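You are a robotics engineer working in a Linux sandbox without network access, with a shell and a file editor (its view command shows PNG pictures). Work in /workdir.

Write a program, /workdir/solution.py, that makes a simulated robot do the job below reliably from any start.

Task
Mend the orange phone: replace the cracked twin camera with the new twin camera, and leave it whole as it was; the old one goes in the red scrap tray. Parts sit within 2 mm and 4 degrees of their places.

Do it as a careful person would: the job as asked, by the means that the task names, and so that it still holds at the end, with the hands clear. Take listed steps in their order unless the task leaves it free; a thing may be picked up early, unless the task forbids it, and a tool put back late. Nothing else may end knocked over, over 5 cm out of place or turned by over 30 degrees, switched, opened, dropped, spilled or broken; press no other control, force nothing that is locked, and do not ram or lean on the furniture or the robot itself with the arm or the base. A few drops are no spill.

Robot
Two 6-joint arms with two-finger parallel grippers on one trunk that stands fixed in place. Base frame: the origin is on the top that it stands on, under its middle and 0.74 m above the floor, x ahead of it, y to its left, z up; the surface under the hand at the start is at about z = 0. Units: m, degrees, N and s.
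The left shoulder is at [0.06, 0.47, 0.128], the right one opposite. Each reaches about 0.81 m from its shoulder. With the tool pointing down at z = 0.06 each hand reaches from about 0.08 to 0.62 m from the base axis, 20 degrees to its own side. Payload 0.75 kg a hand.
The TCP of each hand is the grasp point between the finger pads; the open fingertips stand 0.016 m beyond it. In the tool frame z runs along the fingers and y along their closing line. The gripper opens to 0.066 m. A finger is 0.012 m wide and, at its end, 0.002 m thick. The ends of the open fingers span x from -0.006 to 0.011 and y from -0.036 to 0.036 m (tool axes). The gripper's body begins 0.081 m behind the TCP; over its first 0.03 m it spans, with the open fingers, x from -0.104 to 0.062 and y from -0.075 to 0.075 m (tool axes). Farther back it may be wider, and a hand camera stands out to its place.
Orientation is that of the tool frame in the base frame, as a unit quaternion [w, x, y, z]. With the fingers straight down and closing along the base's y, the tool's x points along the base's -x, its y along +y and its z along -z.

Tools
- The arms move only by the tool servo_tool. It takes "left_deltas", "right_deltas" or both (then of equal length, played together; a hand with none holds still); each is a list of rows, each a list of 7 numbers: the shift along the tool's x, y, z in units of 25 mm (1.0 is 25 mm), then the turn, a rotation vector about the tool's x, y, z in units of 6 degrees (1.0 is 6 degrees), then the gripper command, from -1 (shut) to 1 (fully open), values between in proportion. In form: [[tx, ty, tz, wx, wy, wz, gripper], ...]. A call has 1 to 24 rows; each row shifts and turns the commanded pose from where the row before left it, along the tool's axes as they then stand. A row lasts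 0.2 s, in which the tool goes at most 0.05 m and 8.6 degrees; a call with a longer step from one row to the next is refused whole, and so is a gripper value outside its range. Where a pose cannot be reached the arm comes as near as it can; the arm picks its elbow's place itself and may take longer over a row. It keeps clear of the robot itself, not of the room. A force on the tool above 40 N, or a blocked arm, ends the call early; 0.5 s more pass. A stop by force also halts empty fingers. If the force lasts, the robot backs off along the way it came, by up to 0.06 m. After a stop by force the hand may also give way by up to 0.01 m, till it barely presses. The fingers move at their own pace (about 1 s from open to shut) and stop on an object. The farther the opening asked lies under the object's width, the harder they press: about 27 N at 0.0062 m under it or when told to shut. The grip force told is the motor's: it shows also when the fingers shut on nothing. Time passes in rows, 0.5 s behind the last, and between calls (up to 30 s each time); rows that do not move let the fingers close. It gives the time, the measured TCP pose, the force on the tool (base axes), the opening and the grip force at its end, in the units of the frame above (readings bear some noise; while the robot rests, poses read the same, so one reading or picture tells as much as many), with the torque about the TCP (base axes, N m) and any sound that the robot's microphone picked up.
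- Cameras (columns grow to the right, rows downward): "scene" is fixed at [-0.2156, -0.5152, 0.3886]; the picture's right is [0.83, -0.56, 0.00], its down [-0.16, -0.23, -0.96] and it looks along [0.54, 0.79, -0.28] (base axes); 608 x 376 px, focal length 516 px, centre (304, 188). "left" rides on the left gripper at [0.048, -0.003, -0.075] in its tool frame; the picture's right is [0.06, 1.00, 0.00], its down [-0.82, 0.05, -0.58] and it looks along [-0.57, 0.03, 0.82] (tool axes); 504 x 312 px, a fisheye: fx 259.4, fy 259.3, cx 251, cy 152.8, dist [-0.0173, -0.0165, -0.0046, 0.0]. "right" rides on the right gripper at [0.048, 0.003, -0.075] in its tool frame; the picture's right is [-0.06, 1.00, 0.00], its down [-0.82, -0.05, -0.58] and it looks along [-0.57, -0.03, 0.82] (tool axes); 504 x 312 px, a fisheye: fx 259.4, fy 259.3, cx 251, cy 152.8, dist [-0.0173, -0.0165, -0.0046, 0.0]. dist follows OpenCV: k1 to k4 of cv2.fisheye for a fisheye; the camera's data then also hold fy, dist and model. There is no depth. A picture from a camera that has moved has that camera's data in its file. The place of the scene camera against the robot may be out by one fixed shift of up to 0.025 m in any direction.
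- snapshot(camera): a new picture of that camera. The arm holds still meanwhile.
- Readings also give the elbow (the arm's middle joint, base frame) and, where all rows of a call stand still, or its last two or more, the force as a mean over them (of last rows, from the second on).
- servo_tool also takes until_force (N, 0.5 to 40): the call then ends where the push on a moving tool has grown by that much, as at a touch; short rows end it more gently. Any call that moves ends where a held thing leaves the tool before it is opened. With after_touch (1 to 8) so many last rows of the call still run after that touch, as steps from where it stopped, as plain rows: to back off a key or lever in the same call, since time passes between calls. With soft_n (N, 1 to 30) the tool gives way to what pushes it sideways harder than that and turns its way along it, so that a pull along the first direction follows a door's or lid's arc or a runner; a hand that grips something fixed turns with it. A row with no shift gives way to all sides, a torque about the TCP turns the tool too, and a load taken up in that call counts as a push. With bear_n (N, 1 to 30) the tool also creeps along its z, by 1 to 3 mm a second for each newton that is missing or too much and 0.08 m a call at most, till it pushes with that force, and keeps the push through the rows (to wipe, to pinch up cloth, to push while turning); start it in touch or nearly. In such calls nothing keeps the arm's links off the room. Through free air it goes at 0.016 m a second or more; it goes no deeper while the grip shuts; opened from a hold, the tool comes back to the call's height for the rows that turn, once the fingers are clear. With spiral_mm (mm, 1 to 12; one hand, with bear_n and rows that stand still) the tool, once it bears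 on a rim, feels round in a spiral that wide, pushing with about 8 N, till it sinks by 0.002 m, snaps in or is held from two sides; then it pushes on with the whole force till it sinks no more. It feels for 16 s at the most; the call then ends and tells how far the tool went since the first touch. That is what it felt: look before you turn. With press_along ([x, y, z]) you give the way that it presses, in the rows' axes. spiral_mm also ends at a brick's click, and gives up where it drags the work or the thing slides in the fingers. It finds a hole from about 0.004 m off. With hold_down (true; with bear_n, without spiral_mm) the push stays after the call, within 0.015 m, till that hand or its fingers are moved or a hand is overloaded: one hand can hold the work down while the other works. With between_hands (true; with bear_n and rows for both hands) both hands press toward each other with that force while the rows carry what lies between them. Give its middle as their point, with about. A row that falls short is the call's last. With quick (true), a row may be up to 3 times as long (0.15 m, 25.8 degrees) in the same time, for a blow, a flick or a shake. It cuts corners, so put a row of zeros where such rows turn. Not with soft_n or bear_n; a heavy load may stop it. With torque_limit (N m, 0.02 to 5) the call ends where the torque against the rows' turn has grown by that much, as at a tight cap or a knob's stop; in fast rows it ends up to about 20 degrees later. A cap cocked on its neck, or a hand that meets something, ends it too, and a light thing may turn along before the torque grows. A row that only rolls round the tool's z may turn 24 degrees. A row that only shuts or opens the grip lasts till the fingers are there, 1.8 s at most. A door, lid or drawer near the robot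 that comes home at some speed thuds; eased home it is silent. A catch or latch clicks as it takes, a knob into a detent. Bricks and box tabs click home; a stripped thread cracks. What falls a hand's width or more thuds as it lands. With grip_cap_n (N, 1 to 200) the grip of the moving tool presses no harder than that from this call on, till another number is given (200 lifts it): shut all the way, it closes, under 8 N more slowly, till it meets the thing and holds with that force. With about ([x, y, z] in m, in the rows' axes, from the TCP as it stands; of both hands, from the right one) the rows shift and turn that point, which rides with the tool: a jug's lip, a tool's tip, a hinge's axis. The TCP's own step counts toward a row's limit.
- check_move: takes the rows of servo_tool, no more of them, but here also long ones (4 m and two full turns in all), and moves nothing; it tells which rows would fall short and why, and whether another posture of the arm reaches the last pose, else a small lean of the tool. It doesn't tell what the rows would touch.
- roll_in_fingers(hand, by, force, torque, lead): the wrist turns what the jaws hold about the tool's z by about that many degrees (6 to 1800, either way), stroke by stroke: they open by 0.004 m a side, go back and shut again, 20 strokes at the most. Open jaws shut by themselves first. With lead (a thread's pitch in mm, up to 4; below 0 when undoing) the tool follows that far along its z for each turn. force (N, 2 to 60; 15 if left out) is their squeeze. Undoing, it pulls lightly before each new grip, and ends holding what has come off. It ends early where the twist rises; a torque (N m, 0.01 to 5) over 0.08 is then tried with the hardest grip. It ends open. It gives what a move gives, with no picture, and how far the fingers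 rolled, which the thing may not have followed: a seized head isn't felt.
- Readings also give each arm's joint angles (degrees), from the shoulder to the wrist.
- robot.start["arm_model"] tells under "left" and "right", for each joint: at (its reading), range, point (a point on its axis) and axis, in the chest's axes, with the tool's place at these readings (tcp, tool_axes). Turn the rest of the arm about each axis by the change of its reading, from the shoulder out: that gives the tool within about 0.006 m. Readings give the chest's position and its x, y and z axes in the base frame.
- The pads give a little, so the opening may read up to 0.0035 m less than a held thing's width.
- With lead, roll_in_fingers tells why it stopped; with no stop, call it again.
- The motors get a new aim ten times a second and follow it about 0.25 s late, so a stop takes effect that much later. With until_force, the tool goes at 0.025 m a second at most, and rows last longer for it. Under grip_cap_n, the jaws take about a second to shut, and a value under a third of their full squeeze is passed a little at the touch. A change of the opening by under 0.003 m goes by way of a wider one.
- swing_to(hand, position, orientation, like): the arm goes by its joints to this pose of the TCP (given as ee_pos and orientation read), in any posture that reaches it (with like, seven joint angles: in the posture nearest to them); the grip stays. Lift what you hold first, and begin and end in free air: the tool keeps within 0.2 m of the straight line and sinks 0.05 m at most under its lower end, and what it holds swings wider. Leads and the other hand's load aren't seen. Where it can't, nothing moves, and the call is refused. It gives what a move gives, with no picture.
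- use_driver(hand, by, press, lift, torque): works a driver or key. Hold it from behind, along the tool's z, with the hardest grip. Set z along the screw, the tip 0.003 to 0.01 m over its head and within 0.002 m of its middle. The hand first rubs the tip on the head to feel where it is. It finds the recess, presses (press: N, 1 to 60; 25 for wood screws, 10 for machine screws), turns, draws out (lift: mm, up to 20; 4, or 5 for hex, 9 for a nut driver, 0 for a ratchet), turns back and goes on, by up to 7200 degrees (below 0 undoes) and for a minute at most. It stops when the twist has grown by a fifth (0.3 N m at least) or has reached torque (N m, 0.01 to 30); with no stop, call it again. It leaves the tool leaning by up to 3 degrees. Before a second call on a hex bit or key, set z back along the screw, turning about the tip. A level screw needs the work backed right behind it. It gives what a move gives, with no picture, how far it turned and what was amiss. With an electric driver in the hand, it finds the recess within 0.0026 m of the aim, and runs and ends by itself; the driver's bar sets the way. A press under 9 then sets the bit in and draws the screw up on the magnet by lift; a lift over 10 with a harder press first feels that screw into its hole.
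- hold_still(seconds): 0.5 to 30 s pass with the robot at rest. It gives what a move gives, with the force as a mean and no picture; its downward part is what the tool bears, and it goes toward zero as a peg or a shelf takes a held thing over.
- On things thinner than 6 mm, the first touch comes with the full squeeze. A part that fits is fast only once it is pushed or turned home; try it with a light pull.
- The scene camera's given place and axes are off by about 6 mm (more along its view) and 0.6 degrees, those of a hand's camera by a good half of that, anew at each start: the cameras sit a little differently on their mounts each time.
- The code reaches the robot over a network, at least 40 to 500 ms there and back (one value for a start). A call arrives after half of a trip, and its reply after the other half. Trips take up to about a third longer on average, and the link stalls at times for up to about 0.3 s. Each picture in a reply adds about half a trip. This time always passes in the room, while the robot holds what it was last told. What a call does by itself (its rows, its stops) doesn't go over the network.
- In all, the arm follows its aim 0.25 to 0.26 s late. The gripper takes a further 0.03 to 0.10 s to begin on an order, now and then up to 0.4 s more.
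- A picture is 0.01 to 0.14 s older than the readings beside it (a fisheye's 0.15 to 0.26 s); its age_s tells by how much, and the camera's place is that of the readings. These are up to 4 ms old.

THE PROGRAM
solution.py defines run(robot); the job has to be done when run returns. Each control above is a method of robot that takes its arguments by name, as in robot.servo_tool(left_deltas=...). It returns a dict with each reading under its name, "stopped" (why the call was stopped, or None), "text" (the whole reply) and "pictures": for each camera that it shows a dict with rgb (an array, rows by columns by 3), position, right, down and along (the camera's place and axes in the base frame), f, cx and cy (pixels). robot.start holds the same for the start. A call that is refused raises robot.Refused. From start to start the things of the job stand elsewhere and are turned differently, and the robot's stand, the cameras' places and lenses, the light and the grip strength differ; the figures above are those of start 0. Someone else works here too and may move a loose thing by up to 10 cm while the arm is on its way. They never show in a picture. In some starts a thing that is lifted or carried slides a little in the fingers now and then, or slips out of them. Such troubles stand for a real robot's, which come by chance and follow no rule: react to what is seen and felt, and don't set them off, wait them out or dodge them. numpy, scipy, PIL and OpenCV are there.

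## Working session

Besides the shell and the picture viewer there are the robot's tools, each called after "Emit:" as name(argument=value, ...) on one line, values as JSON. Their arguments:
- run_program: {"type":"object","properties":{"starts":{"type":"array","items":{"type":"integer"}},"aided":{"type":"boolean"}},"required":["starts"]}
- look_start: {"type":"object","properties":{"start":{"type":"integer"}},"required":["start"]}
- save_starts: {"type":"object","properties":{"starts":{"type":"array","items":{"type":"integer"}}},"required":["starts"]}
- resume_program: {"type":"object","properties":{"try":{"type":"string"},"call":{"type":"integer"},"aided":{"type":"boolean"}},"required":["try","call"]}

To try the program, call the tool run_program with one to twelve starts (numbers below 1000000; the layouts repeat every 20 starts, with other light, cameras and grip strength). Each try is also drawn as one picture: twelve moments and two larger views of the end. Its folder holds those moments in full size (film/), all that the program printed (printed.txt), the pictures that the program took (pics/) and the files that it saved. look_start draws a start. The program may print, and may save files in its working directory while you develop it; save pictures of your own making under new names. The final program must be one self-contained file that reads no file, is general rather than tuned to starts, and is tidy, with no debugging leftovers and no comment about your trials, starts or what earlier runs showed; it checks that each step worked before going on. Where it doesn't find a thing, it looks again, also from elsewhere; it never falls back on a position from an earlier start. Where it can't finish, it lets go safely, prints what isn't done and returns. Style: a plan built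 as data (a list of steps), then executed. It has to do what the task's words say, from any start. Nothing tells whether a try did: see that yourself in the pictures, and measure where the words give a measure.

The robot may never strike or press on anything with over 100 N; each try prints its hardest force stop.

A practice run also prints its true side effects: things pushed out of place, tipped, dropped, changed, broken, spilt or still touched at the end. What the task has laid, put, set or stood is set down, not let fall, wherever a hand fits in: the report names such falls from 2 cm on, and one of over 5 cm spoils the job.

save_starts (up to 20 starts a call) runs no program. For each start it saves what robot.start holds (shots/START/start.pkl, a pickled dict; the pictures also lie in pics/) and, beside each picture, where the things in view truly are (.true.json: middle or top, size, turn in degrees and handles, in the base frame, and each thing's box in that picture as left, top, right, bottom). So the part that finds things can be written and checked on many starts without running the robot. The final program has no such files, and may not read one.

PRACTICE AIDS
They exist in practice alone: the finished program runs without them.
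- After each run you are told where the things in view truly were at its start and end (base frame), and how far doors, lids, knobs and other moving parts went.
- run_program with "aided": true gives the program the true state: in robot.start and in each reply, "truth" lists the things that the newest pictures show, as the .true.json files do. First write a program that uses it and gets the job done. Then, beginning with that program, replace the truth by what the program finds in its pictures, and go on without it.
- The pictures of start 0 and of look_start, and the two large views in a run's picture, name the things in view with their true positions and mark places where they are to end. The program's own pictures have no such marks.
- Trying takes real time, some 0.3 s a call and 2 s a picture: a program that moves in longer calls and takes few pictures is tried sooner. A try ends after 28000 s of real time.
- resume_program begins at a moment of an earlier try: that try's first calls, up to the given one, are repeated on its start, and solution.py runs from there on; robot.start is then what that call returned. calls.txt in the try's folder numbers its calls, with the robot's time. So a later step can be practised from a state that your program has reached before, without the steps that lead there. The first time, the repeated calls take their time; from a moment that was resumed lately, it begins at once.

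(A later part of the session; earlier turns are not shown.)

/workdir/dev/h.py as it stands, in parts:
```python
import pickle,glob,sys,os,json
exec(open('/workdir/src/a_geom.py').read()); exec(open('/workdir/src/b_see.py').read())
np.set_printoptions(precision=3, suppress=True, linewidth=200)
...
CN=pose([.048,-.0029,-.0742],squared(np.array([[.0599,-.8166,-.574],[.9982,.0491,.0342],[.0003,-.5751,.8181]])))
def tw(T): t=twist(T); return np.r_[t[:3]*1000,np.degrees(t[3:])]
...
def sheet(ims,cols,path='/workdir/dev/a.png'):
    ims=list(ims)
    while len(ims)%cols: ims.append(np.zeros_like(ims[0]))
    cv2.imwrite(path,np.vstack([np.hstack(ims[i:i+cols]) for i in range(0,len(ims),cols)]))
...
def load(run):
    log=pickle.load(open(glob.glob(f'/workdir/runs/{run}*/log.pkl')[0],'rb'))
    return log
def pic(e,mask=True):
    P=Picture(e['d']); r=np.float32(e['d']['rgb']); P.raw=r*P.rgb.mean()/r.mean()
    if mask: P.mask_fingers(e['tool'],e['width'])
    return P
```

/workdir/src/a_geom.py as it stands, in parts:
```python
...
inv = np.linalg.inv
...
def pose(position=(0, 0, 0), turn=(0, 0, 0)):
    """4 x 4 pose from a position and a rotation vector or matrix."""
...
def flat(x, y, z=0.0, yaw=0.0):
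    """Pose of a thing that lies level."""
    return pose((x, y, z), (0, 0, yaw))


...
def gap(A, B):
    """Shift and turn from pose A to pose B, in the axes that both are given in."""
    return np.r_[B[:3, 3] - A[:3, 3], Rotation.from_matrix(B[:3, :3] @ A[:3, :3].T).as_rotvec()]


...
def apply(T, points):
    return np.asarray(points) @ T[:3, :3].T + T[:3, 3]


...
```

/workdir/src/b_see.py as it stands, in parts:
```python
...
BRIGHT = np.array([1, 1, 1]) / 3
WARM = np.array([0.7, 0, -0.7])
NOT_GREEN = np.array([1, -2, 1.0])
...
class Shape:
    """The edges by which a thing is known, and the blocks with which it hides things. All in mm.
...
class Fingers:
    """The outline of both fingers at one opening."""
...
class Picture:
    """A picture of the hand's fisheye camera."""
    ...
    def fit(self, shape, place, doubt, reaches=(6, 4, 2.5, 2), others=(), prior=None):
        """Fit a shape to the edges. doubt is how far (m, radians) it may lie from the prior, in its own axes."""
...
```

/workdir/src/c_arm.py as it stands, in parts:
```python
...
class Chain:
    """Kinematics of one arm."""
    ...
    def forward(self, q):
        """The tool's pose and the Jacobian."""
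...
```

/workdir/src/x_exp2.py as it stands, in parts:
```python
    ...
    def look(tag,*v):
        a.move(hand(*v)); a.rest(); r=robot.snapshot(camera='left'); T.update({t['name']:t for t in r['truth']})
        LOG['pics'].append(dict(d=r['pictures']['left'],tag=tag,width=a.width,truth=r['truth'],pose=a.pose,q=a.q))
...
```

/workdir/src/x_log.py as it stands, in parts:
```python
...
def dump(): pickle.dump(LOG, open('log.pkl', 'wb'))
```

Emit:
run_program(starts=[1,2,6,7,9,10,12,15], aided=true)

```text
start 1: the program ran to its end; ended at 41 s after 42 calls; force stops 0; side effects: none; picture: runs/008_start1/film.png
truly, at the start (base frame, m): new twin camera middle [0.18, 0.142, 0.019], turned -86.0 degrees; orange phone cover middle [0.35, 0.1, 0.031], turned -90.0 degrees; scrap top [0.31, -0.055, 0.004], turned -90.0 degrees; red scrap tray middle [0.31, -0.055, 0.011], turned -90.0 degrees; camera rest middle [0.18, 0.142, 0.008], turned -86.0 degrees; camera leaflet middle [0.554, 0.094, 0.133], turned -93.0 degrees; rubber keypad middle [0.27, -0.288, 0.017], turned -90.0 degrees; front shell middle [0.395, -0.288, 0.019], turned -90.0 degrees; front parts board middle [0.35, -0.335, 0.008], turned -90.0 degrees; small display middle [0.27, -0.382, 0.017], turned -90.0 degrees; logic board middle [0.395, -0.382, 0.017], turned -90.0 degrees
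truly, at the end (base frame, m): new twin camera middle [0.18, 0.142, 0.019], turned -86.0 degrees; camera bracket middle [0.397, 0.1, 0.024], turned -90.0 degrees; orange phone cover middle [0.35, 0.1, 0.031], turned -90.0 degrees; scrap top [0.31, -0.055, 0.004], turned -90.0 degrees; camera rest middle [0.18, 0.142, 0.008], turned -86.0 degrees; small display middle [0.27, -0.382, 0.017], turned -90.0 degrees; rubber keypad middle [0.27, -0.288, 0.017], turned -90.0 degrees; red scrap tray middle [0.31, -0.055, 0.011], turned -90.0 degrees; front parts board middle [0.35, -0.335, 0.008], turned -90.0 degrees; logic board middle [0.395, -0.382, 0.017], turned -90.0 degrees; front shell middle [0.395, -0.288, 0.019], turned -90.0 degrees; camera leaflet middle [0.554, 0.094, 0.133], turned -93.0 degrees; slim battery middle [0.27, -0.647, 0.018], turned -90.0 degrees; keypad phone leaflet middle [0.609, -0.52, 0.133], turned -90.0 degrees; rear parts board middle [0.35, -0.705, 0.008], turned -90.0 degrees

start 2: the program ran to its end; ended at 43 s after 42 calls; force stops 0; side effects: none; picture: runs/008_start2/film.png
truly, at the start (base frame, m): new twin camera middle [0.374, 0.226, 0.019], turned -118.0 degrees; orange phone cover middle [0.35, 0.1, 0.031], turned -90.0 degrees; cracked twin camera middle [0.397, 0.1, 0.022], turned -90.0 degrees; scrap top [0.31, -0.055, 0.004], turned -90.0 degrees; red scrap tray middle [0.31, -0.055, 0.011], turned -90.0 degrees; camera leaflet middle [0.596, 0.084, 0.133], turned -97.0 degrees; front shell middle [0.395, -0.288, 0.019], turned -90.0 degrees; rubber keypad middle [0.27, -0.288, 0.017], turned -90.0 degrees; camera rest middle [0.374, 0.226, 0.008], turned -118.0 degrees; front parts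 board middle [0.35, -0.335, 0.008], turned -90.0 degrees; logic board middle [0.395, -0.382, 0.017], turned -90.0 degrees; small display middle [0.27, -0.382, 0.017], turned -90.0 degrees
truly, at the end (base frame, m): new twin camera middle [0.374, 0.226, 0.019], turned -118.0 degrees; orange phone cover middle [0.35, 0.1, 0.031], turned -90.0 degrees; scrap top [0.31, -0.055, 0.004], turned -90.0 degrees; camera rest middle [0.374, 0.226, 0.008], turned -118.0 degrees; small display middle [0.27, -0.382, 0.017], turned -90.0 degrees; rubber keypad middle [0.27, -0.288, 0.017], turned -90.0 degrees; camera leaflet middle [0.596, 0.084, 0.133], turned -97.0 degrees; front parts board middle [0.35, -0.335, 0.008], turned -90.0 degrees; logic board middle [0.395, -0.382, 0.017], turned -90.0 degrees; front shell middle [0.395, -0.288, 0.019], turned -90.0 degrees; red scrap tray middle [0.31, -0.055, 0.011], turned -90.0 degrees; slim battery middle [0.27, -0.647, 0.018], turned -90.0 degrees; keypad phone leaflet middle [0.609, -0.52, 0.133], turned -90.0 degrees; rear parts board middle [0.35, -0.705, 0.008], turned -90.0 degrees

start 6: the program ran to its end; ended at 57 s after 42 calls; force stops 0; side effects: none; picture: runs/008_start6/film.png
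truly, at the start (base frame, m): new twin camera middle [0.401, 0.312, 0.019], turned -77.0 degrees; orange phone cover middle [0.35, 0.2, 0.031], turned -90.0 degrees; cracked twin camera middle [0.397, 0.2, 0.022], turned -90.0 degrees; scrap top [0.31, 0.045, 0.004], turned -90.0 degrees; slim battery middle [0.27, -0.547, 0.018], turned -90.0 degrees; keypad phone leaflet middle [0.609, -0.42, 0.133], turned -90.0 degrees; rear parts board middle [0.35, -0.605, 0.008], turned -90.0 degrees; logic board middle [0.395, -0.282, 0.017], turned -90.0 degrees; small display middle [0.27, -0.282, 0.017], turned -90.0 degrees; front parts board middle [0.35, -0.235, 0.008], turned -90.0 degrees; front shell middle [0.395, -0.188, 0.019], turned -90.0 degrees; camera rest middle [0.401, 0.312, 0.008], turned -77.0 degrees; rubber keypad middle [0.27, -0.188, 0.017], turned -90.0 degrees; camera leaflet middle [0.588, 0.191, 0.133], turned -90.0 degrees; red scrap tray middle [0.31, 0.045, 0.011], turned -90.0 degrees
truly, at the end (base frame, m): new twin camera middle [0.401, 0.312, 0.019], turned -77.0 degrees; camera bracket middle [0.397, 0.2, 0.024], turned -90.0 degrees; orange phone cover middle [0.35, 0.2, 0.031], turned -90.0 degrees; cracked twin camera middle [0.397, 0.2, 0.022], turned -90.0 degrees; scrap top [0.31, 0.045, 0.004], turned -90.0 degrees; camera rest middle [0.401, 0.312, 0.008], turned -77.0 degrees; camera leaflet middle [0.588, 0.191, 0.133], turned -90.0 degrees; small display middle [0.27, -0.282, 0.017], turned -90.0 degrees; rubber keypad middle [0.27, -0.188, 0.017], turned -90.0 degrees; logic board middle [0.395, -0.282, 0.017], turned -90.0 degrees; front parts board middle [0.35, -0.235, 0.008], turned -90.0 degrees; red scrap tray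 middle [0.31, 0.045, 0.011], turned -90.0 degrees; slim battery middle [0.27, -0.547, 0.018], turned -90.0 degrees; front shell middle [0.395, -0.188, 0.019], turned -90.0 degrees; rear parts board middle [0.35, -0.605, 0.008], turned -90.0 degrees; keypad phone leaflet middle [0.609, -0.42, 0.133], turned -90.0 degrees

start 7: the program ran to its end; ended at 43 s after 42 calls; force stops 0; side effects: none; picture: runs/008_start7/film.png
truly, at the start (base frame, m): new twin camera middle [0.192, 0.28, 0.019], turned -109.0 degrees; camera bracket middle [0.297, 0.1, 0.024], turned -90.0 degrees; orange phone cover middle [0.25, 0.1, 0.031], turned -90.0 degrees; cracked twin camera middle [0.297, 0.1, 0.022], turned -90.0 degrees; scrap top [0.21, -0.055, 0.004], turned -90.0 degrees; red scrap tray middle [0.21, -0.055, 0.011], turned -90.0 degrees; camera leaflet middle [0.508, 0.179, 0.133], turned -92.0 degrees; front shell middle [0.295, -0.288, 0.019], turned -90.0 degrees; camera rest middle [0.192, 0.28, 0.008], turned -109.0 degrees; rubber keypad middle [0.17, -0.288, 0.017], turned -90.0 degrees; front parts board middle [0.25, -0.335, 0.008], turned -90.0 degrees; logic board middle [0.295, -0.382, 0.017], turned -90.0 degrees
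truly, at the end (base frame, m): new twin camera middle [0.192, 0.28, 0.019], turned -109.0 degrees; orange phone cover middle [0.25, 0.1, 0.031], turned -90.0 degrees; scrap top [0.21, -0.055, 0.004], turned -90.0 degrees; camera rest middle [0.192, 0.28, 0.008], turned -109.0 degrees; logic board middle [0.295, -0.382, 0.017], turned -90.0 degrees; front parts board middle [0.25, -0.335, 0.008], turned -90.0 degrees; small display middle [0.17, -0.382, 0.017], turned -90.0 degrees; front shell middle [0.295, -0.288, 0.019], turned -90.0 degrees; rubber keypad middle [0.17, -0.288, 0.017], turned -90.0 degrees; camera leaflet middle [0.508, 0.179, 0.133], turned -92.0 degrees; red scrap tray middle [0.21, -0.055, 0.011], turned -90.0 degrees; keypad phone leaflet middle [0.509, -0.52, 0.133], turned -90.0 degrees; slim battery middle [0.17, -0.647, 0.018], turned -90.0 degrees; rear parts board middle [0.25, -0.705, 0.008], turned -90.0 degrees

start 9: the program ran to its end; ended at 57 s after 42 calls; force stops 0; side effects: none; picture: runs/008_start9/film.png
truly, at the start (base frame, m): new twin camera middle [0.175, 0.178, 0.019], turned -81.0 degrees; orange phone cover middle [0.35, 0.1, 0.031], turned -90.0 degrees; cracked twin camera middle [0.397, 0.1, 0.022], turned -90.0 degrees; scrap top [0.31, -0.055, 0.004], turned -90.0 degrees; red scrap tray middle [0.31, -0.055, 0.011], turned -90.0 degrees; front shell middle [0.395, -0.288, 0.019], turned -90.0 degrees; rubber keypad middle [0.27, -0.288, 0.017], turned -90.0 degrees; camera leaflet middle [0.574, 0.197, 0.133], turned -89.0 degrees; camera rest middle [0.175, 0.178, 0.008], turned -81.0 degrees; front parts board middle [0.35, -0.335, 0.008], turned -90.0 degrees; logic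 board middle [0.395, -0.382, 0.017], turned -90.0 degrees; small display middle [0.27, -0.382, 0.017], turned -90.0 degrees
truly, at the end (base frame, m): new twin camera middle [0.175, 0.178, 0.019], turned -81.0 degrees; orange phone cover middle [0.35, 0.1, 0.031], turned -90.0 degrees; scrap top [0.31, -0.055, 0.004], turned -90.0 degrees; camera rest middle [0.175, 0.178, 0.008], turned -81.0 degrees; small display middle [0.27, -0.382, 0.017], turned -90.0 degrees; rubber keypad middle [0.27, -0.288, 0.017], turned -90.0 degrees; front parts board middle [0.35, -0.335, 0.008], turned -90.0 degrees; logic board middle [0.395, -0.382, 0.017], turned -90.0 degrees; red scrap tray middle [0.31, -0.055, 0.011], turned -90.0 degrees; front shell middle [0.395, -0.288, 0.019], turned -90.0 degrees; slim battery middle [0.27, -0.647, 0.018], turned -90.0 degrees; camera leaflet middle [0.574, 0.197, 0.133], turned -89.0 degrees; keypad phone leaflet middle [0.609, -0.52, 0.133], turned -90.0 degrees; rear parts board middle [0.35, -0.705, 0.008], turned -90.0 degrees

start 10: the program ran to its end; ended at 40 s after 42 calls; force stops 0; side effects: none; picture: runs/008_start10/film.png
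truly, at the start (base frame, m): new twin camera middle [0.097, 0.201, 0.019], turned -121.0 degrees; orange phone cover middle [0.25, 0.15, 0.031], turned -90.0 degrees; cracked twin camera middle [0.297, 0.15, 0.022], turned -90.0 degrees; scrap top [0.21, -0.005, 0.004], turned -90.0 degrees; keypad phone leaflet middle [0.509, -0.47, 0.133], turned -90.0 degrees; logic board middle [0.295, -0.332, 0.017], turned -90.0 degrees; front parts board middle [0.25, -0.285, 0.008], turned -90.0 degrees; rear parts board middle [0.25, -0.655, 0.008], turned -90.0 degrees; front shell middle [0.295, -0.238, 0.019], turned -90.0 degrees; slim battery middle [0.17, -0.597, 0.018], turned -90.0 degrees; small display middle [0.17, -0.332, 0.017], turned -90.0 degrees; rubber keypad middle [0.17, -0.238, 0.017], turned -90.0 degrees; camera leaflet middle [0.482, 0.162, 0.133], turned -78.0 degrees; camera rest middle [0.097, 0.201, 0.008], turned -121.0 degrees
truly, at the end (base frame, m): new twin camera middle [0.097, 0.201, 0.019], turned -121.0 degrees; camera bracket middle [0.297, 0.15, 0.024], turned -90.0 degrees; orange phone cover middle [0.25, 0.15, 0.031], turned -90.0 degrees; cracked twin camera middle [0.297, 0.15, 0.022], turned -90.0 degrees; scrap top [0.21, -0.005, 0.004], turned -90.0 degrees; camera rest middle [0.097, 0.201, 0.008], turned -121.0 degrees; logic board middle [0.295, -0.332, 0.017], turned -90.0 degrees; red scrap tray middle [0.21, -0.005, 0.011], turned -90.0 degrees; small display middle [0.17, -0.332, 0.017], turned -90.0 degrees; front parts board middle [0.25, -0.285, 0.008], turned -90.0 degrees; front shell middle [0.295, -0.238, 0.019], turned -90.0 degrees; rubber keypad middle [0.17, -0.238, 0.017], turned -90.0 degrees; keypad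 phone leaflet middle [0.509, -0.47, 0.133], turned -90.0 degrees; slim battery middle [0.17, -0.597, 0.018], turned -90.0 degrees; camera leaflet middle [0.482, 0.162, 0.133], turned -78.0 degrees; rear parts board middle [0.25, -0.655, 0.008], turned -90.0 degrees

start 12: the program ran to its end; ended at 43 s after 42 calls; force stops 0; side effects: none; picture: runs/008_start12/film.png
truly, at the start (base frame, m): new twin camera middle [0.288, 0.256, 0.019], turned -92.0 degrees; camera bracket middle [0.347, 0.1, 0.024], turned -90.0 degrees; orange phone cover middle [0.3, 0.1, 0.031], turned -90.0 degrees; cracked twin camera middle [0.347, 0.1, 0.022], turned -90.0 degrees; scrap top [0.26, -0.055, 0.004], turned -90.0 degrees; camera leaflet middle [0.496, 0.037, 0.133], turned -88.0 degrees; red scrap tray middle [0.26, -0.055, 0.011], turned -90.0 degrees; camera rest middle [0.288, 0.256, 0.008], turned -92.0 degrees; front shell middle [0.345, -0.288, 0.019], turned -90.0 degrees; rubber keypad middle [0.22, -0.288, 0.017], turned -90.0 degrees; front parts board middle [0.3, -0.335, 0.008], turned -90.0 degrees; logic board middle [0.345, -0.382, 0.017], turned -90.0 degrees; small display middle [0.22, -0.382, 0.017], turned -90.0 degrees
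truly, at the end (base frame, m): new twin camera middle [0.288, 0.256, 0.019], turned -92.0 degrees; orange phone cover middle [0.3, 0.1, 0.031], turned -90.0 degrees; cracked twin camera middle [0.347, 0.1, 0.022], turned -90.0 degrees; scrap top [0.26, -0.055, 0.004], turned -90.0 degrees; camera rest middle [0.288, 0.256, 0.008], turned -92.0 degrees; small display middle [0.22, -0.382, 0.017], turned -90.0 degrees; rubber keypad middle [0.22, -0.288, 0.017], turned -90.0 degrees; front parts board middle [0.3, -0.335, 0.008], turned -90.0 degrees; logic board middle [0.345, -0.382, 0.017], turned -90.0 degrees; front shell middle [0.345, -0.288, 0.019], turned -90.0 degrees; camera leaflet middle [0.496, 0.037, 0.133], turned -88.0 degrees; red scrap tray middle [0.26, -0.055, 0.011], turned -90.0 degrees; slim battery middle [0.22, -0.647, 0.018], turned -90.0 degrees; keypad phone leaflet middle [0.559, -0.52, 0.133], turned -90.0 degrees; rear parts board middle [0.3, -0.705, 0.008], turned -90.0 degrees

start 15: the program ran to its end; ended at 43 s after 42 calls; force stops 0; side effects: none; picture: runs/008_start15/film.png
truly, at the start (base frame, m): new twin camera middle [0.187, 0.128, 0.019], turned -54.0 degrees; orange phone cover middle [0.35, 0.1, 0.031], turned -90.0 degrees; cracked twin camera middle [0.397, 0.1, 0.022], turned -90.0 degrees; scrap top [0.31, -0.055, 0.004], turned -90.0 degrees; red scrap tray middle [0.31, -0.055, 0.011], turned -90.0 degrees; camera rest middle [0.187, 0.128, 0.008], turned -54.0 degrees; front shell middle [0.395, -0.288, 0.019], turned -90.0 degrees; rubber keypad middle [0.27, -0.288, 0.017], turned -90.0 degrees; camera leaflet middle [0.587, 0.19, 0.133], turned -97.0 degrees; front parts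 board middle [0.35, -0.335, 0.008], turned -90.0 degrees; logic board middle [0.395, -0.382, 0.017], turned -90.0 degrees; small display middle [0.27, -0.382, 0.017], turned -90.0 degrees
truly, at the end (base frame, m): new twin camera middle [0.187, 0.128, 0.019], turned -54.0 degrees; orange phone cover middle [0.35, 0.1, 0.031], turned -90.0 degrees; scrap top [0.31, -0.055, 0.004], turned -90.0 degrees; camera rest middle [0.187, 0.128, 0.008], turned -54.0 degrees; small display middle [0.27, -0.382, 0.017], turned -90.0 degrees; red scrap tray middle [0.31, -0.055, 0.011], turned -90.0 degrees; rubber keypad middle [0.27, -0.288, 0.017], turned -90.0 degrees; front parts board middle [0.35, -0.335, 0.008], turned -90.0 degrees; logic board middle [0.395, -0.382, 0.017], turned -90.0 degrees; front shell middle [0.395, -0.288, 0.019], turned -90.0 degrees; slim battery middle [0.27, -0.647, 0.018], turned -90.0 degrees; camera leaflet middle [0.587, 0.19, 0.133], turned -97.0 degrees; keypad phone leaflet middle [0.609, -0.52, 0.133], turned -90.0 degrees; rear parts board middle [0.35, -0.705, 0.008], turned -90.0 degrees
```

```bash
cd /workdir && cat > src/d_shapes.py <<'E'


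# ---------------------------------------------------------------- the things, in mm, x along the phone

SIDES = (1, -1)
CORNERS = [(a, b) for a in SIDES for b in SIDES]


def disc(x, y, r):
    return x, y, r, r, r


def beside_ribbon(points, normals):
    return np.abs(points[:, 1] + 20) > 6


HOLDER_EDGES = ([((0, 0, 95.05, 65.05, 8.7), 12.1, None, NOT_GREEN, 3.5)]
                + [(disc(a * 82.9, b * 53.95, 4), 13.7, 13.7, BRIGHT, 2.5) for a, b in CORNERS]
                + [((0, b * 51.2, 44.4, 8.2, 1), 20.8, None, -WARM, 3) for b in SIDES])
HOLDER_BLOCKS = ([((0, 0, 81, 40, 11), 12, 20.5), ((0, 78, 10, 17, 1), 5, 25)]
                 + [((0, b * 51.2, 44.4, 8.2, 1), 12, 20.8) for b in SIDES])
INNER_EDGES = ([((-24.4, 0, 32.6, 31, 0), 22, 22, BRIGHT, 3, beside_ribbon),
                ((-20.2, -20, 42.3, 4.4, 0), 22.3, 22.3, WARM, 3, lambda p, n: p[:, 0] < 20),
                ((47, 0, 10.1, 17.15, 0), 20.3, 20.3, WARM, 2)]
               + [(disc(47 + a * 20, b * 27, 1.8), 20.7, 20.7, WARM, 1.4) for a, b in CORNERS])
HOLDER = Shape(HOLDER_EDGES, HOLDER_BLOCKS)
OPEN_PHONE = Shape(HOLDER_EDGES + INNER_EDGES, HOLDER_BLOCKS)
COVER = Shape([((0, 0, 78, 37, 9.2), 1.5, 1.5, WARM, 3),
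               ((47.1, 0, 13.3, 20.4, 3.6), 5.6, 1.5, -WARM, 2.5),
               (disc(-3.9, 0, 16.8), 17.3, None, -WARM, 2.5)],
              [((0, 0, 78, 37, 9.2), 0, 1.5), ((47.1, 0, 12.5, 19.6, 3.6), 1.5, 5.6), (disc(-3.9, 0, 16.8), 1.5, 17.3)])
BRACKET = Shape([((0, 0, 24, 31, 4.3), 1, 1, BRIGHT, 2)] + [(disc(0, b * 7, 5.07), 5.5, 6, -BRIGHT, 1.5) for b in SIDES],
                [((0, 0, 24, 31, 4.3), 0, 1), ((0, 0, 11, 18, 2), 1, 5.4)])
CAMERA = Shape([((0, 0, 7.95, 15, 1.9), 6, 6, -BRIGHT, 1)], [((0, 0, 8, 15, 1.9), 0, 6)])
REST = Shape([((0, 0, 35, 40, 3), 7, None, NOT_GREEN, 2.5)])
E
sed -i "s#exec(open('/workdir/src/b_see.py').read())#exec(open('/workdir/src/b_see.py').read()); exec(open('/workdir/src/c_arm.py').read()); exec(open('/workdir/src/d_shapes.py').read())#" dev/h.py
cat > dev/t3.py <<'E'
from h import *
from scipy.optimize import least_squares
CLOSED=Shape(HOLDER_EDGES+[((0,0,78,37,9.2),24.2,24.2,WARM,3),((47.1,0,13.3,20.4,3.6),28.3,24.2,-WARM,2.5),(disc(-3.9,0,16.8),40,None,-WARM,2.5)],HOLDER_BLOCKS+[((0,0,78,37,9.2),20,24.2),(disc(-3.9,0,16.8),24.2,40)])
out={}
for s in (1,2,6,7,9,10,12,15):
    LG=load(f'008_start{s}/../008_start{s}/../008_start{s}'[:0]+f'008_start{s}/') if 0 else pickle.load(open(f'runs/008_start{s}/log.pkl','rb')); L=LG['pics']; ch=Chain(LG['start'],'left')
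    P=Picture(L[1]['d']); tool=max((P.fit(Fingers(.066),pose(np.array(o)*.004)@inv(CN),(.004,.006),(14,10,6,4,2.5,2)) for o in [(0,0,0),(1,0,0),(-1,0,0),(0,1,0),(0,-1,0)]),key=lambda f:f.share).place
    T={t['name']:t for e in L for t in e['truth']}; PH=flat(*T['orange phone cover']['centre'][:2]); RS=flat(*T['camera rest']['centre'][:2],0,np.radians(T['camera rest']['yaw']+90))
    obs=[]; best=0
    for i in [5,6,4,3,7,8,9,10,2,1,0,11,12]:
        e=L[i]; e['tool']=tool; P=pic(e); sh,X=(REST,RS) if e['tag']=='r' else (CLOSED,PH)
        f=max((P.fit(sh,tool@inv(e['pose']@pose(turn=(0,0,np.radians(y))))@X,(.01,.05),(14,10,8,6,4,2.5,2)) for y in ((-5,0,5) if not obs else (best,))),key=lambda f:f.share)
        Tt=X@inv(f.place)@tool
        if not obs: best=tw(inv(e['pose'])@Tt)[5]
        if f.share>.75 and f.count>70: obs.append((i,e['q'],e['pose'],Tt)); e['place']=f.place@inv(X)@PH
    D=np.array([np.r_[(Tt[:3,3]-R[:3,3])*1000,tw(inv(R)@Tt)[3:]] for i,q,R,Tt in obs])
    def res(dq): return np.concatenate([gap(ch.forward(q+dq)[0],Tt)/np.repeat([.001,.005],3) for i,q,R,Tt in obs]+[dq/.1])
    dq=least_squares(res,np.zeros(6)).x; r=res(dq)[:-6].reshape(-1,6)*[1,1,1,.286,.286,.286]
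    print(s,len(obs),'mean',D.mean(0).round(1),'sd',D.std(0).round(1),'| dq',np.degrees(dq).round(1),'rms',np.sqrt((r**2).mean(0)).round(1))
    out[s]=(LG,tool,PH,RS)
pickle.dump(out,open('dev/look.pkl','wb'))
sheet([np.uint8(255*np.clip(Picture(out[s][0]['pics'][i]['d']).rgb[...,::-1]/200,0,1)) for s in (1,6,10,15) for i in (0,1,2,12)],4)
E
python3 dev/t3.py
```

```text
1 11 mean [ 1.7  7.1  0.6 -0.7  2.6 -4.9] sd [0.8 1.5 1.7 0.8 0.4 0.6] | dq [-1.5  0.4 -0.4  1.9  2.1  3.3] rms [0.9 1.6 0.8 0.2 0.1 0.1]
2 13 mean [ 1.4  1.3 -1.9 -1.6 -1.1  7.2] sd [0.9 1.  1.  0.5 0.8 0.6] | dq [ 0.7  0.4 -0.3 -2.2  0.4 -6.2] rms [0.5 1.  1.  0.2 0.3 0.1]
6 13 mean [-0.1 -0.6 -1.5 -0.5 -1.4  3. ] sd [0.4 0.6 1.1 0.6 0.3 0.4] | dq [ 0.8 -0.3  0.6 -1.5 -1.1 -1.9] rms [0.3 0.5 0.5 0.1 0.2 0.1]
7 12 mean [-4.4 -0.   0.3  1.8  1.7 -5.5] sd [0.9 1.4 1.4 0.8 0.6 0.9] | dq [-0.7 -0.8  1.2  2.8 -1.   3.9] rms [0.4 0.6 1.1 0.2 0.2 0.1]
9 13 mean [-0.7  0.9  2.3  1.1  1.  -0.2] sd [0.4 0.6 0.8 0.3 0.3 0.4] | dq [-0.7 -0.5  0.4  1.5 -0.1 -0.7] rms [0.7 0.7 0.8 0.2 0.2 0.1]
10 9 mean [ 3.9  3.6 -3.1 -2.  -1.6 -1.5] sd [0.7 0.4 0.8 0.6 0.9 0.7] | dq [ 0.5  0.7 -0.4 -2.6  0.9  2.6] rms [0.7 0.7 0.4 0.2 0.3 0.1]
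12 9 mean [ 1.4 -4.7 -2.2 -1.5 -4.1 -1.3] sd [1.4 1.2 1.5 1.7 0.9 1. ] | dq [ 2.4  0.6 -0.4 -5.1 -0.8  5.6] rms [1.  0.6 0.3 0.2 0.2 0.1]
15 13 mean [ 0.6  2.6 -0.  -0.2  0.6  0.4] sd [0.7 1.  1.1 0.3 0.3 0.1] | dq [-0.4  0.   0.   0.4  0.5 -0.9] rms [0.8 1.  0.8 0.2 0.2 0.1]
```

View /workdir/dev/a.png

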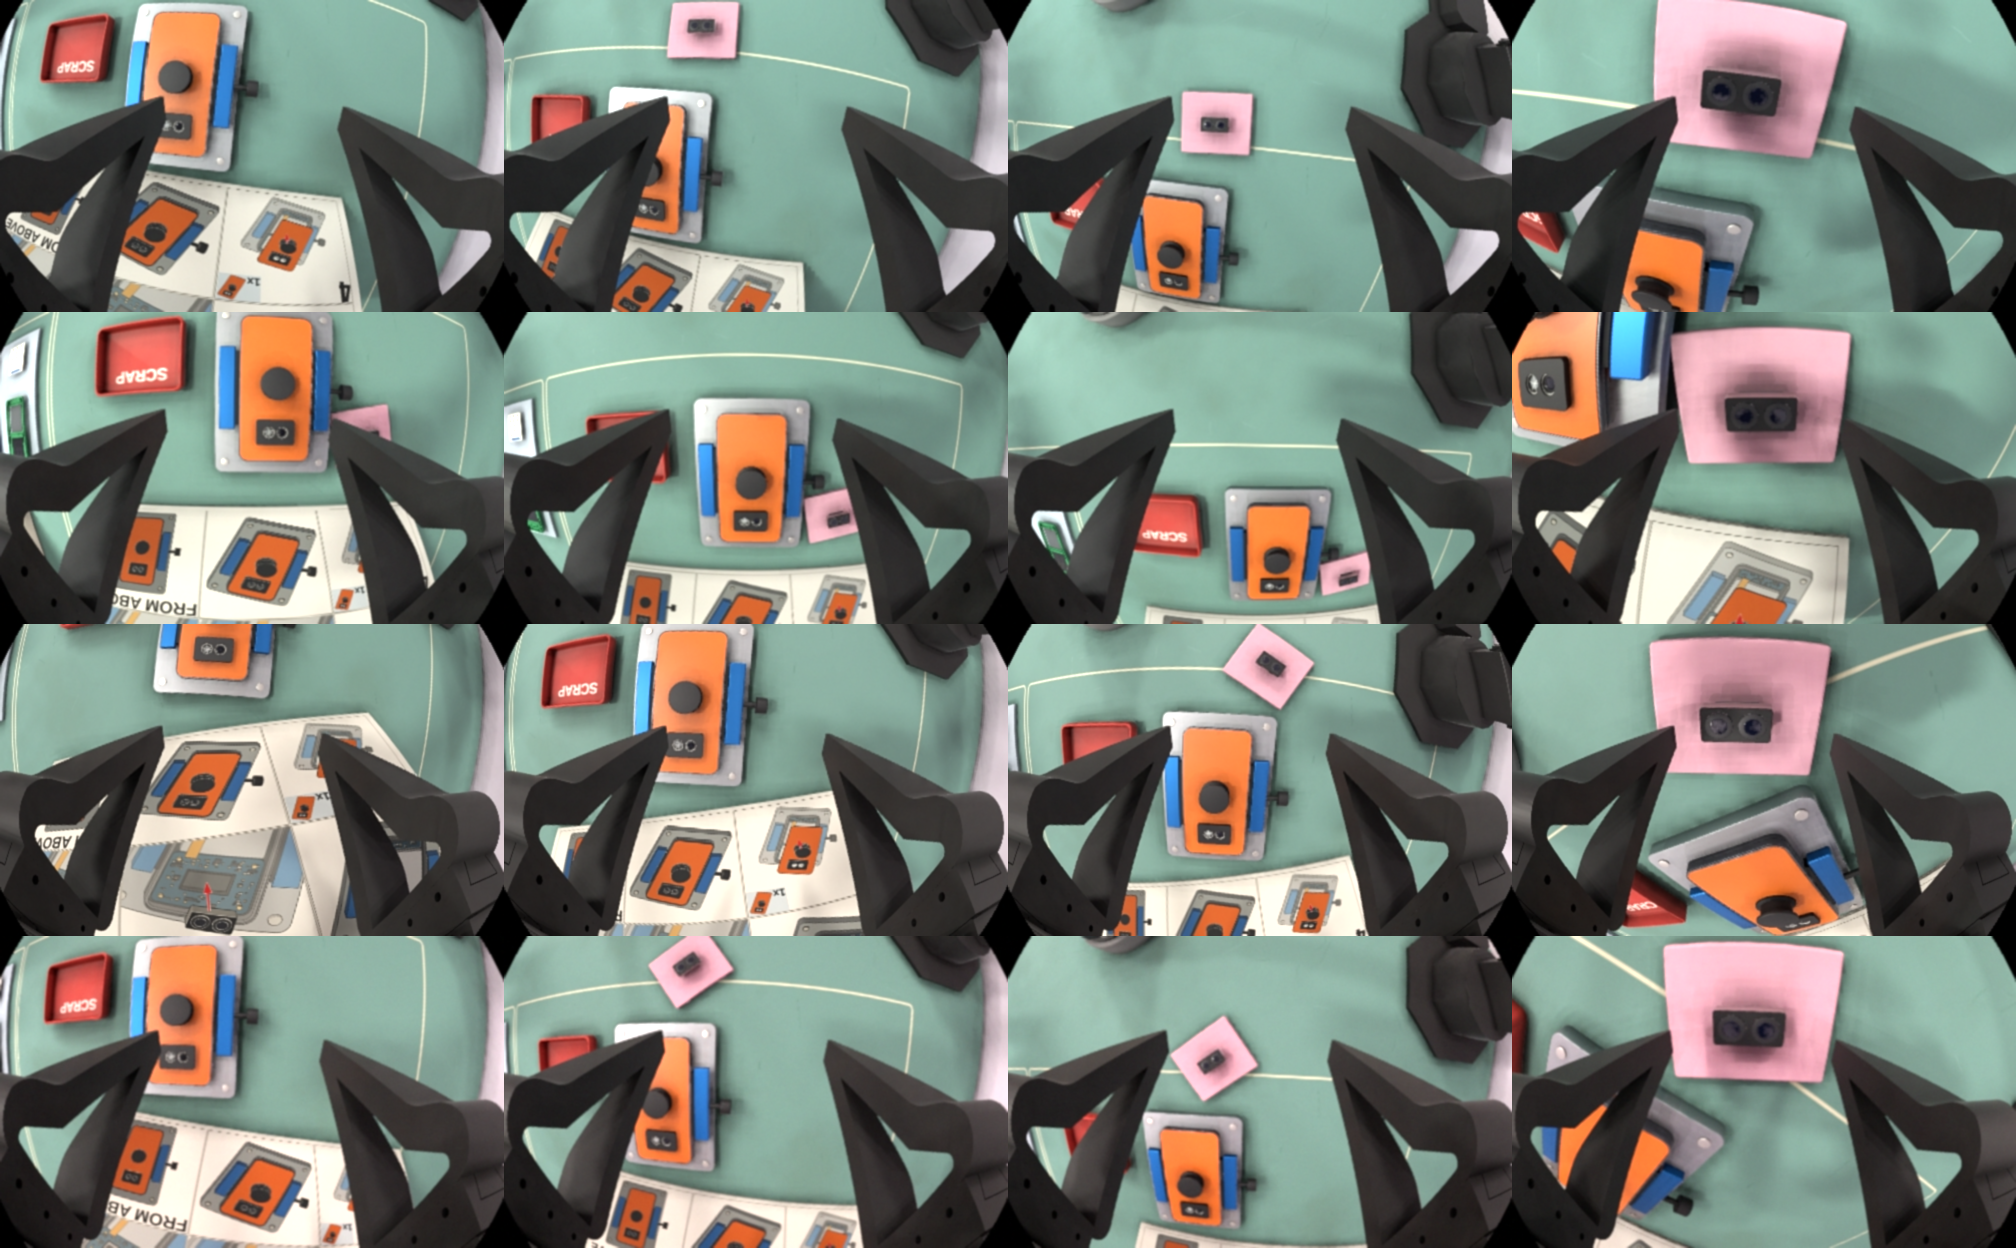

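```bash
cd /workdir && cat > dev/t4.py <<'E'
from h import *
runs=sorted(glob.glob('runs/008_start*'))
st=pickle.load(open(runs[0]+'/log.pkl','rb'))['start']; ch=Chain(st,'left')
def grav(q):
    # levers of unit weights at elbow, wrist and hand about each joint
    T,J=ch.forward(q); ax=J[3:].T
    turns=Rotation.from_rotvec(ch.axes*(q-ch.zero)[:,None]).as_matrix(); M=np.eye(4); piv=[]
    for p,t in zip(ch.pivots,turns): piv.append(apply(M,p)); M=M@pose(p-t@p,t)
    piv=np.array(piv); pts=[piv[2],piv[4],apply(T,[0,0,-.12]),apply(T,[-.1,0,-.12])]
    return np.array([[np.cross(p-piv[j],[0,0,-1])@ax[j] for p in pts] for j in range(6)])
rows=[]
for k,r in enumerate(runs):
    C=pickle.load(open(r+'/log.pkl','rb'))['calls']
    for c in C:
        if c['by']!='move': continue
        cm=c['commands']; d=cm[-1]-(cm[-4] if len(cm)>3 else c['before']); lag=np.degrees(cm[-1]-c['q']); s=np.sign(cm[-1]-c['middle']-(cm[-1]-c['middle']-0))
        side=np.round((cm[-1]-c['middle']-c['q'])/1e9)  
        rows.append((k,lag,np.degrees(d),grav(c['q']),np.degrees(c['q']),np.degrees(cm[-1]-c['middle']-np.sign(d)*c['half']-c['q'])))
for j in range(6):
    R=[r for r in rows if abs(r[2][j])>1.0]
    y=np.array([r[1][j] for r in R]); s=np.sign([r[2][j] for r in R]); g=np.array([r[3][j] for r in R]); k=np.array([r[0] for r in R])
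    cols={0:[],1:[0,1],2:[1,2],3:[2,3],4:[2,3],5:[3]}[j]; g=g[:,cols]
    A=np.c_[np.ones(len(y)),s,g,g*s[:,None]]; x=np.linalg.lstsq(A,y,rcond=None)[0]; e=y-A@x
    A2=np.c_[A,np.eye(8)[k],np.eye(8)[k]*s[:,None]]; e2=y-A2@np.linalg.lstsq(A2,y,rcond=None)[0]
    print(j,len(y),'coef',x.round(2),'sd %.2f -> %.2f, per start %.2f'%((y-A[:,:2]@np.linalg.lstsq(A[:,:2],y,rcond=None)[0]).std(),e.std(),e2.std()),'achieved %.2f'%np.std([r[5][j] for r in R]))
    if j in(1,2,3):
        for kk in range(8): print('   ',kk,' '.join('%.2f:%+.1f'%(gg[1 if j!=3 else 0],yy) for gg,yy,ss in sorted(zip(g[k==kk].tolist(),y[k==kk],s[k==kk]),key=lambda t:(t[2],t[0][1 if j!=3 else 0]))))
E
python3 dev/t4.py
```

```text
0 88 coef [-0.04  0.12] sd 0.16 -> 0.16, per start 0.13 achieved 0.18
1 120 coef [ 0.01  0.89 -2.35 -0.75  1.95 -0.26] sd 0.29 -> 0.22, per start 0.19 achieved 0.34
    0 0.34:-0.8 0.35:-1.2 0.35:-1.6 0.36:-1.1 0.38:-1.2 0.49:-1.6 0.35:+1.0 0.35:+1.0 0.41:+0.4 0.45:+0.5 0.45:+0.4 0.49:+0.7 0.50:+0.4 0.53:+0.8 0.55:+0.1
    1 0.26:-0.8 0.27:-0.8 0.28:-1.5 0.34:-1.4 0.38:-1.8 0.39:-2.0 0.27:+0.7 0.27:+0.5 0.33:+0.7 0.34:+0.3 0.35:+0.3 0.40:+0.1 0.44:+0.1 0.47:+0.0 0.49:+0.5
    2 0.31:-1.1 0.31:-1.0 0.33:-1.6 0.34:-1.0 0.38:-1.4 0.45:-1.8 0.31:+0.6 0.31:+0.5 0.39:+0.2 0.41:+0.4 0.42:+0.3 0.47:+0.0 0.49:+0.0 0.51:+0.3 0.53:+0.1
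    3 0.34:-1.0 0.36:-1.2 0.36:-1.1 0.36:-1.3 0.39:-1.6 0.49:-2.1 0.36:+0.8 0.36:+0.6 0.41:+0.4 0.45:+0.4 0.45:+0.3 0.49:+0.6 0.50:-0.1 0.54:+0.4 0.55:+0.3
    4 0.34:-1.4 0.36:-1.3 0.39:-1.7 0.40:-1.6 0.40:-1.6 0.48:-2.2 0.40:+0.5 0.40:+0.2 0.41:+0.4 0.45:+0.1 0.45:+0.4 0.49:+0.5 0.50:+0.2 0.54:+0.0 0.55:+0.5
    5 0.30:-1.3 0.34:-1.1 0.38:-1.4 0.38:-1.5 0.38:-1.4 0.41:-1.8 0.32:+0.8 0.37:+0.5 0.38:+0.4 0.38:+0.3 0.38:+0.6 0.43:+0.6 0.46:+0.3 0.47:+0.2 0.49:+0.3
    6 0.23:-1.0 0.23:-1.0 0.31:-1.1 0.34:-1.0 0.38:-1.2 0.43:-1.7 0.23:+0.6 0.23:+0.8 0.38:+0.5 0.38:+0.2 0.40:+0.2 0.44:+0.5 0.48:+0.4 0.49:+0.3 0.51:-0.1
    7 0.31:-1.6 0.31:-1.6 0.34:-1.3 0.36:-1.6 0.38:-1.3 0.49:-2.3 0.31:+0.6 0.32:+0.4 0.41:+0.5 0.45:+0.7 0.45:+0.5 0.49:+0.8 0.50:+0.5 0.54:+0.3 0.55:+0.1
2 118 coef [-1.7   1.12 -0.6   6.58 -2.13 -0.23] sd 0.32 -> 0.31, per start 0.28 achieved 0.37
    0 0.27:-0.1 0.28:-1.1 0.28:-0.2 0.28:-0.9 0.28:-0.1 0.29:-1.0 0.29:-0.3 0.30:-0.1 0.25:+0.0 0.26:-0.0 0.26:+0.1 0.28:+0.6 0.28:+0.5 0.28:+0.8 0.29:+0.2
    1 0.25:-1.1 0.26:-0.7 0.27:-0.4 0.27:-0.7 0.28:-0.9 0.28:-0.4 0.28:-0.8 0.23:+0.1 0.25:+0.4 0.26:+0.4 0.27:+0.3 0.27:+0.6 0.28:+0.2 0.28:+0.4 0.29:-0.0
    2 0.26:-0.6 0.27:-0.4 0.27:-0.4 0.28:+0.1 0.28:-0.7 0.28:+0.1 0.29:-0.6 0.29:-0.7 0.24:+0.2 0.25:+0.3 0.26:+0.5 0.28:+0.2 0.28:+0.4 0.28:+0.4 0.29:+0.2
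    3 0.27:-0.4 0.28:-0.9 0.28:-0.4 0.28:-0.6 0.28:-1.1 0.29:-0.9 0.29:+0.2 0.30:-0.8 0.25:+0.2 0.26:-0.1 0.27:+0.7 0.28:+0.6 0.28:+0.1 0.28:+0.7 0.29:+0.0
    4 0.27:-0.4 0.28:-0.5 0.28:+0.2 0.28:-0.1 0.28:-0.4 0.29:+0.5 0.29:-0.1 0.30:-0.7 0.26:+1.2 0.27:+0.3 0.27:+0.4 0.28:+0.7 0.28:+0.9 0.28:+0.4 0.29:+0.7
    5 0.25:-0.9 0.27:-0.5 0.27:-0.4 0.27:-0.8 0.28:-0.6 0.28:-0.2 0.28:-0.7 0.28:-0.3 0.25:+0.7 0.26:+0.2 0.26:+0.7 0.27:+0.7 0.28:+0.6 0.29:+0.3
    6 0.26:-0.8 0.27:-0.6 0.27:-0.8 0.28:-0.0 0.28:-0.5 0.29:-0.5 0.29:-0.6 0.23:+0.3 0.25:+0.1 0.26:+0.3 0.27:+0.5 0.28:+0.2 0.28:+0.2 0.29:-0.2
    7 0.27:-0.9 0.28:-1.0 0.28:-0.3 0.28:-0.5 0.28:-0.6 0.29:-0.1 0.29:-0.5 0.30:-0.0 0.24:+0.5 0.25:+0.3 0.26:+0.5 0.28:+0.6 0.28:+0.2 0.28:+1.1 0.29:+0.3
3 42 coef [ -1.4    0.8  -28.25  24.11  14.08  -8.18] sd 0.32 -> 0.24, per start 0.07 achieved 0.23
    0 -0.01:-0.1 -0.01:-0.2 -0.00:-0.3 -0.02:+0.3 -0.02:-0.0
    1 -0.01:+0.3 -0.01:+0.4 0.00:+0.5 -0.02:+0.8 -0.02:+0.7
    2 -0.01:+0.5 -0.01:+0.4 -0.00:+0.4 -0.02:+1.0 -0.02:+0.4
    3 -0.01:-0.2 -0.01:-0.1 0.00:-0.0 -0.02:+0.7 -0.02:+0.4 -0.00:+0.6
    4 -0.01:-0.2 -0.01:-0.2 -0.00:-0.2 -0.02:+0.2 -0.02:+0.0
    5 -0.01:-0.2 -0.00:-0.2 -0.00:-0.1 -0.02:+0.6 -0.02:+0.3
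    6 -0.02:+0.7 -0.01:+0.6 -0.00:+0.7 -0.02:+1.0 -0.02:+0.4
    7 -0.01:+0.0 -0.01:+0.2 -0.00:+0.1 -0.02:+0.8 -0.02:+0.1 -0.00:+0.7
4 108 coef [ 0.07  0.15 -0.66 -2.05 -1.32  1.35] sd 0.29 -> 0.28, per start 0.26 achieved 0.31
5 87 coef [-0.11  0.13 51.59 -4.52] sd 0.25 -> 0.25, per start 0.18 achieved 0.24
```

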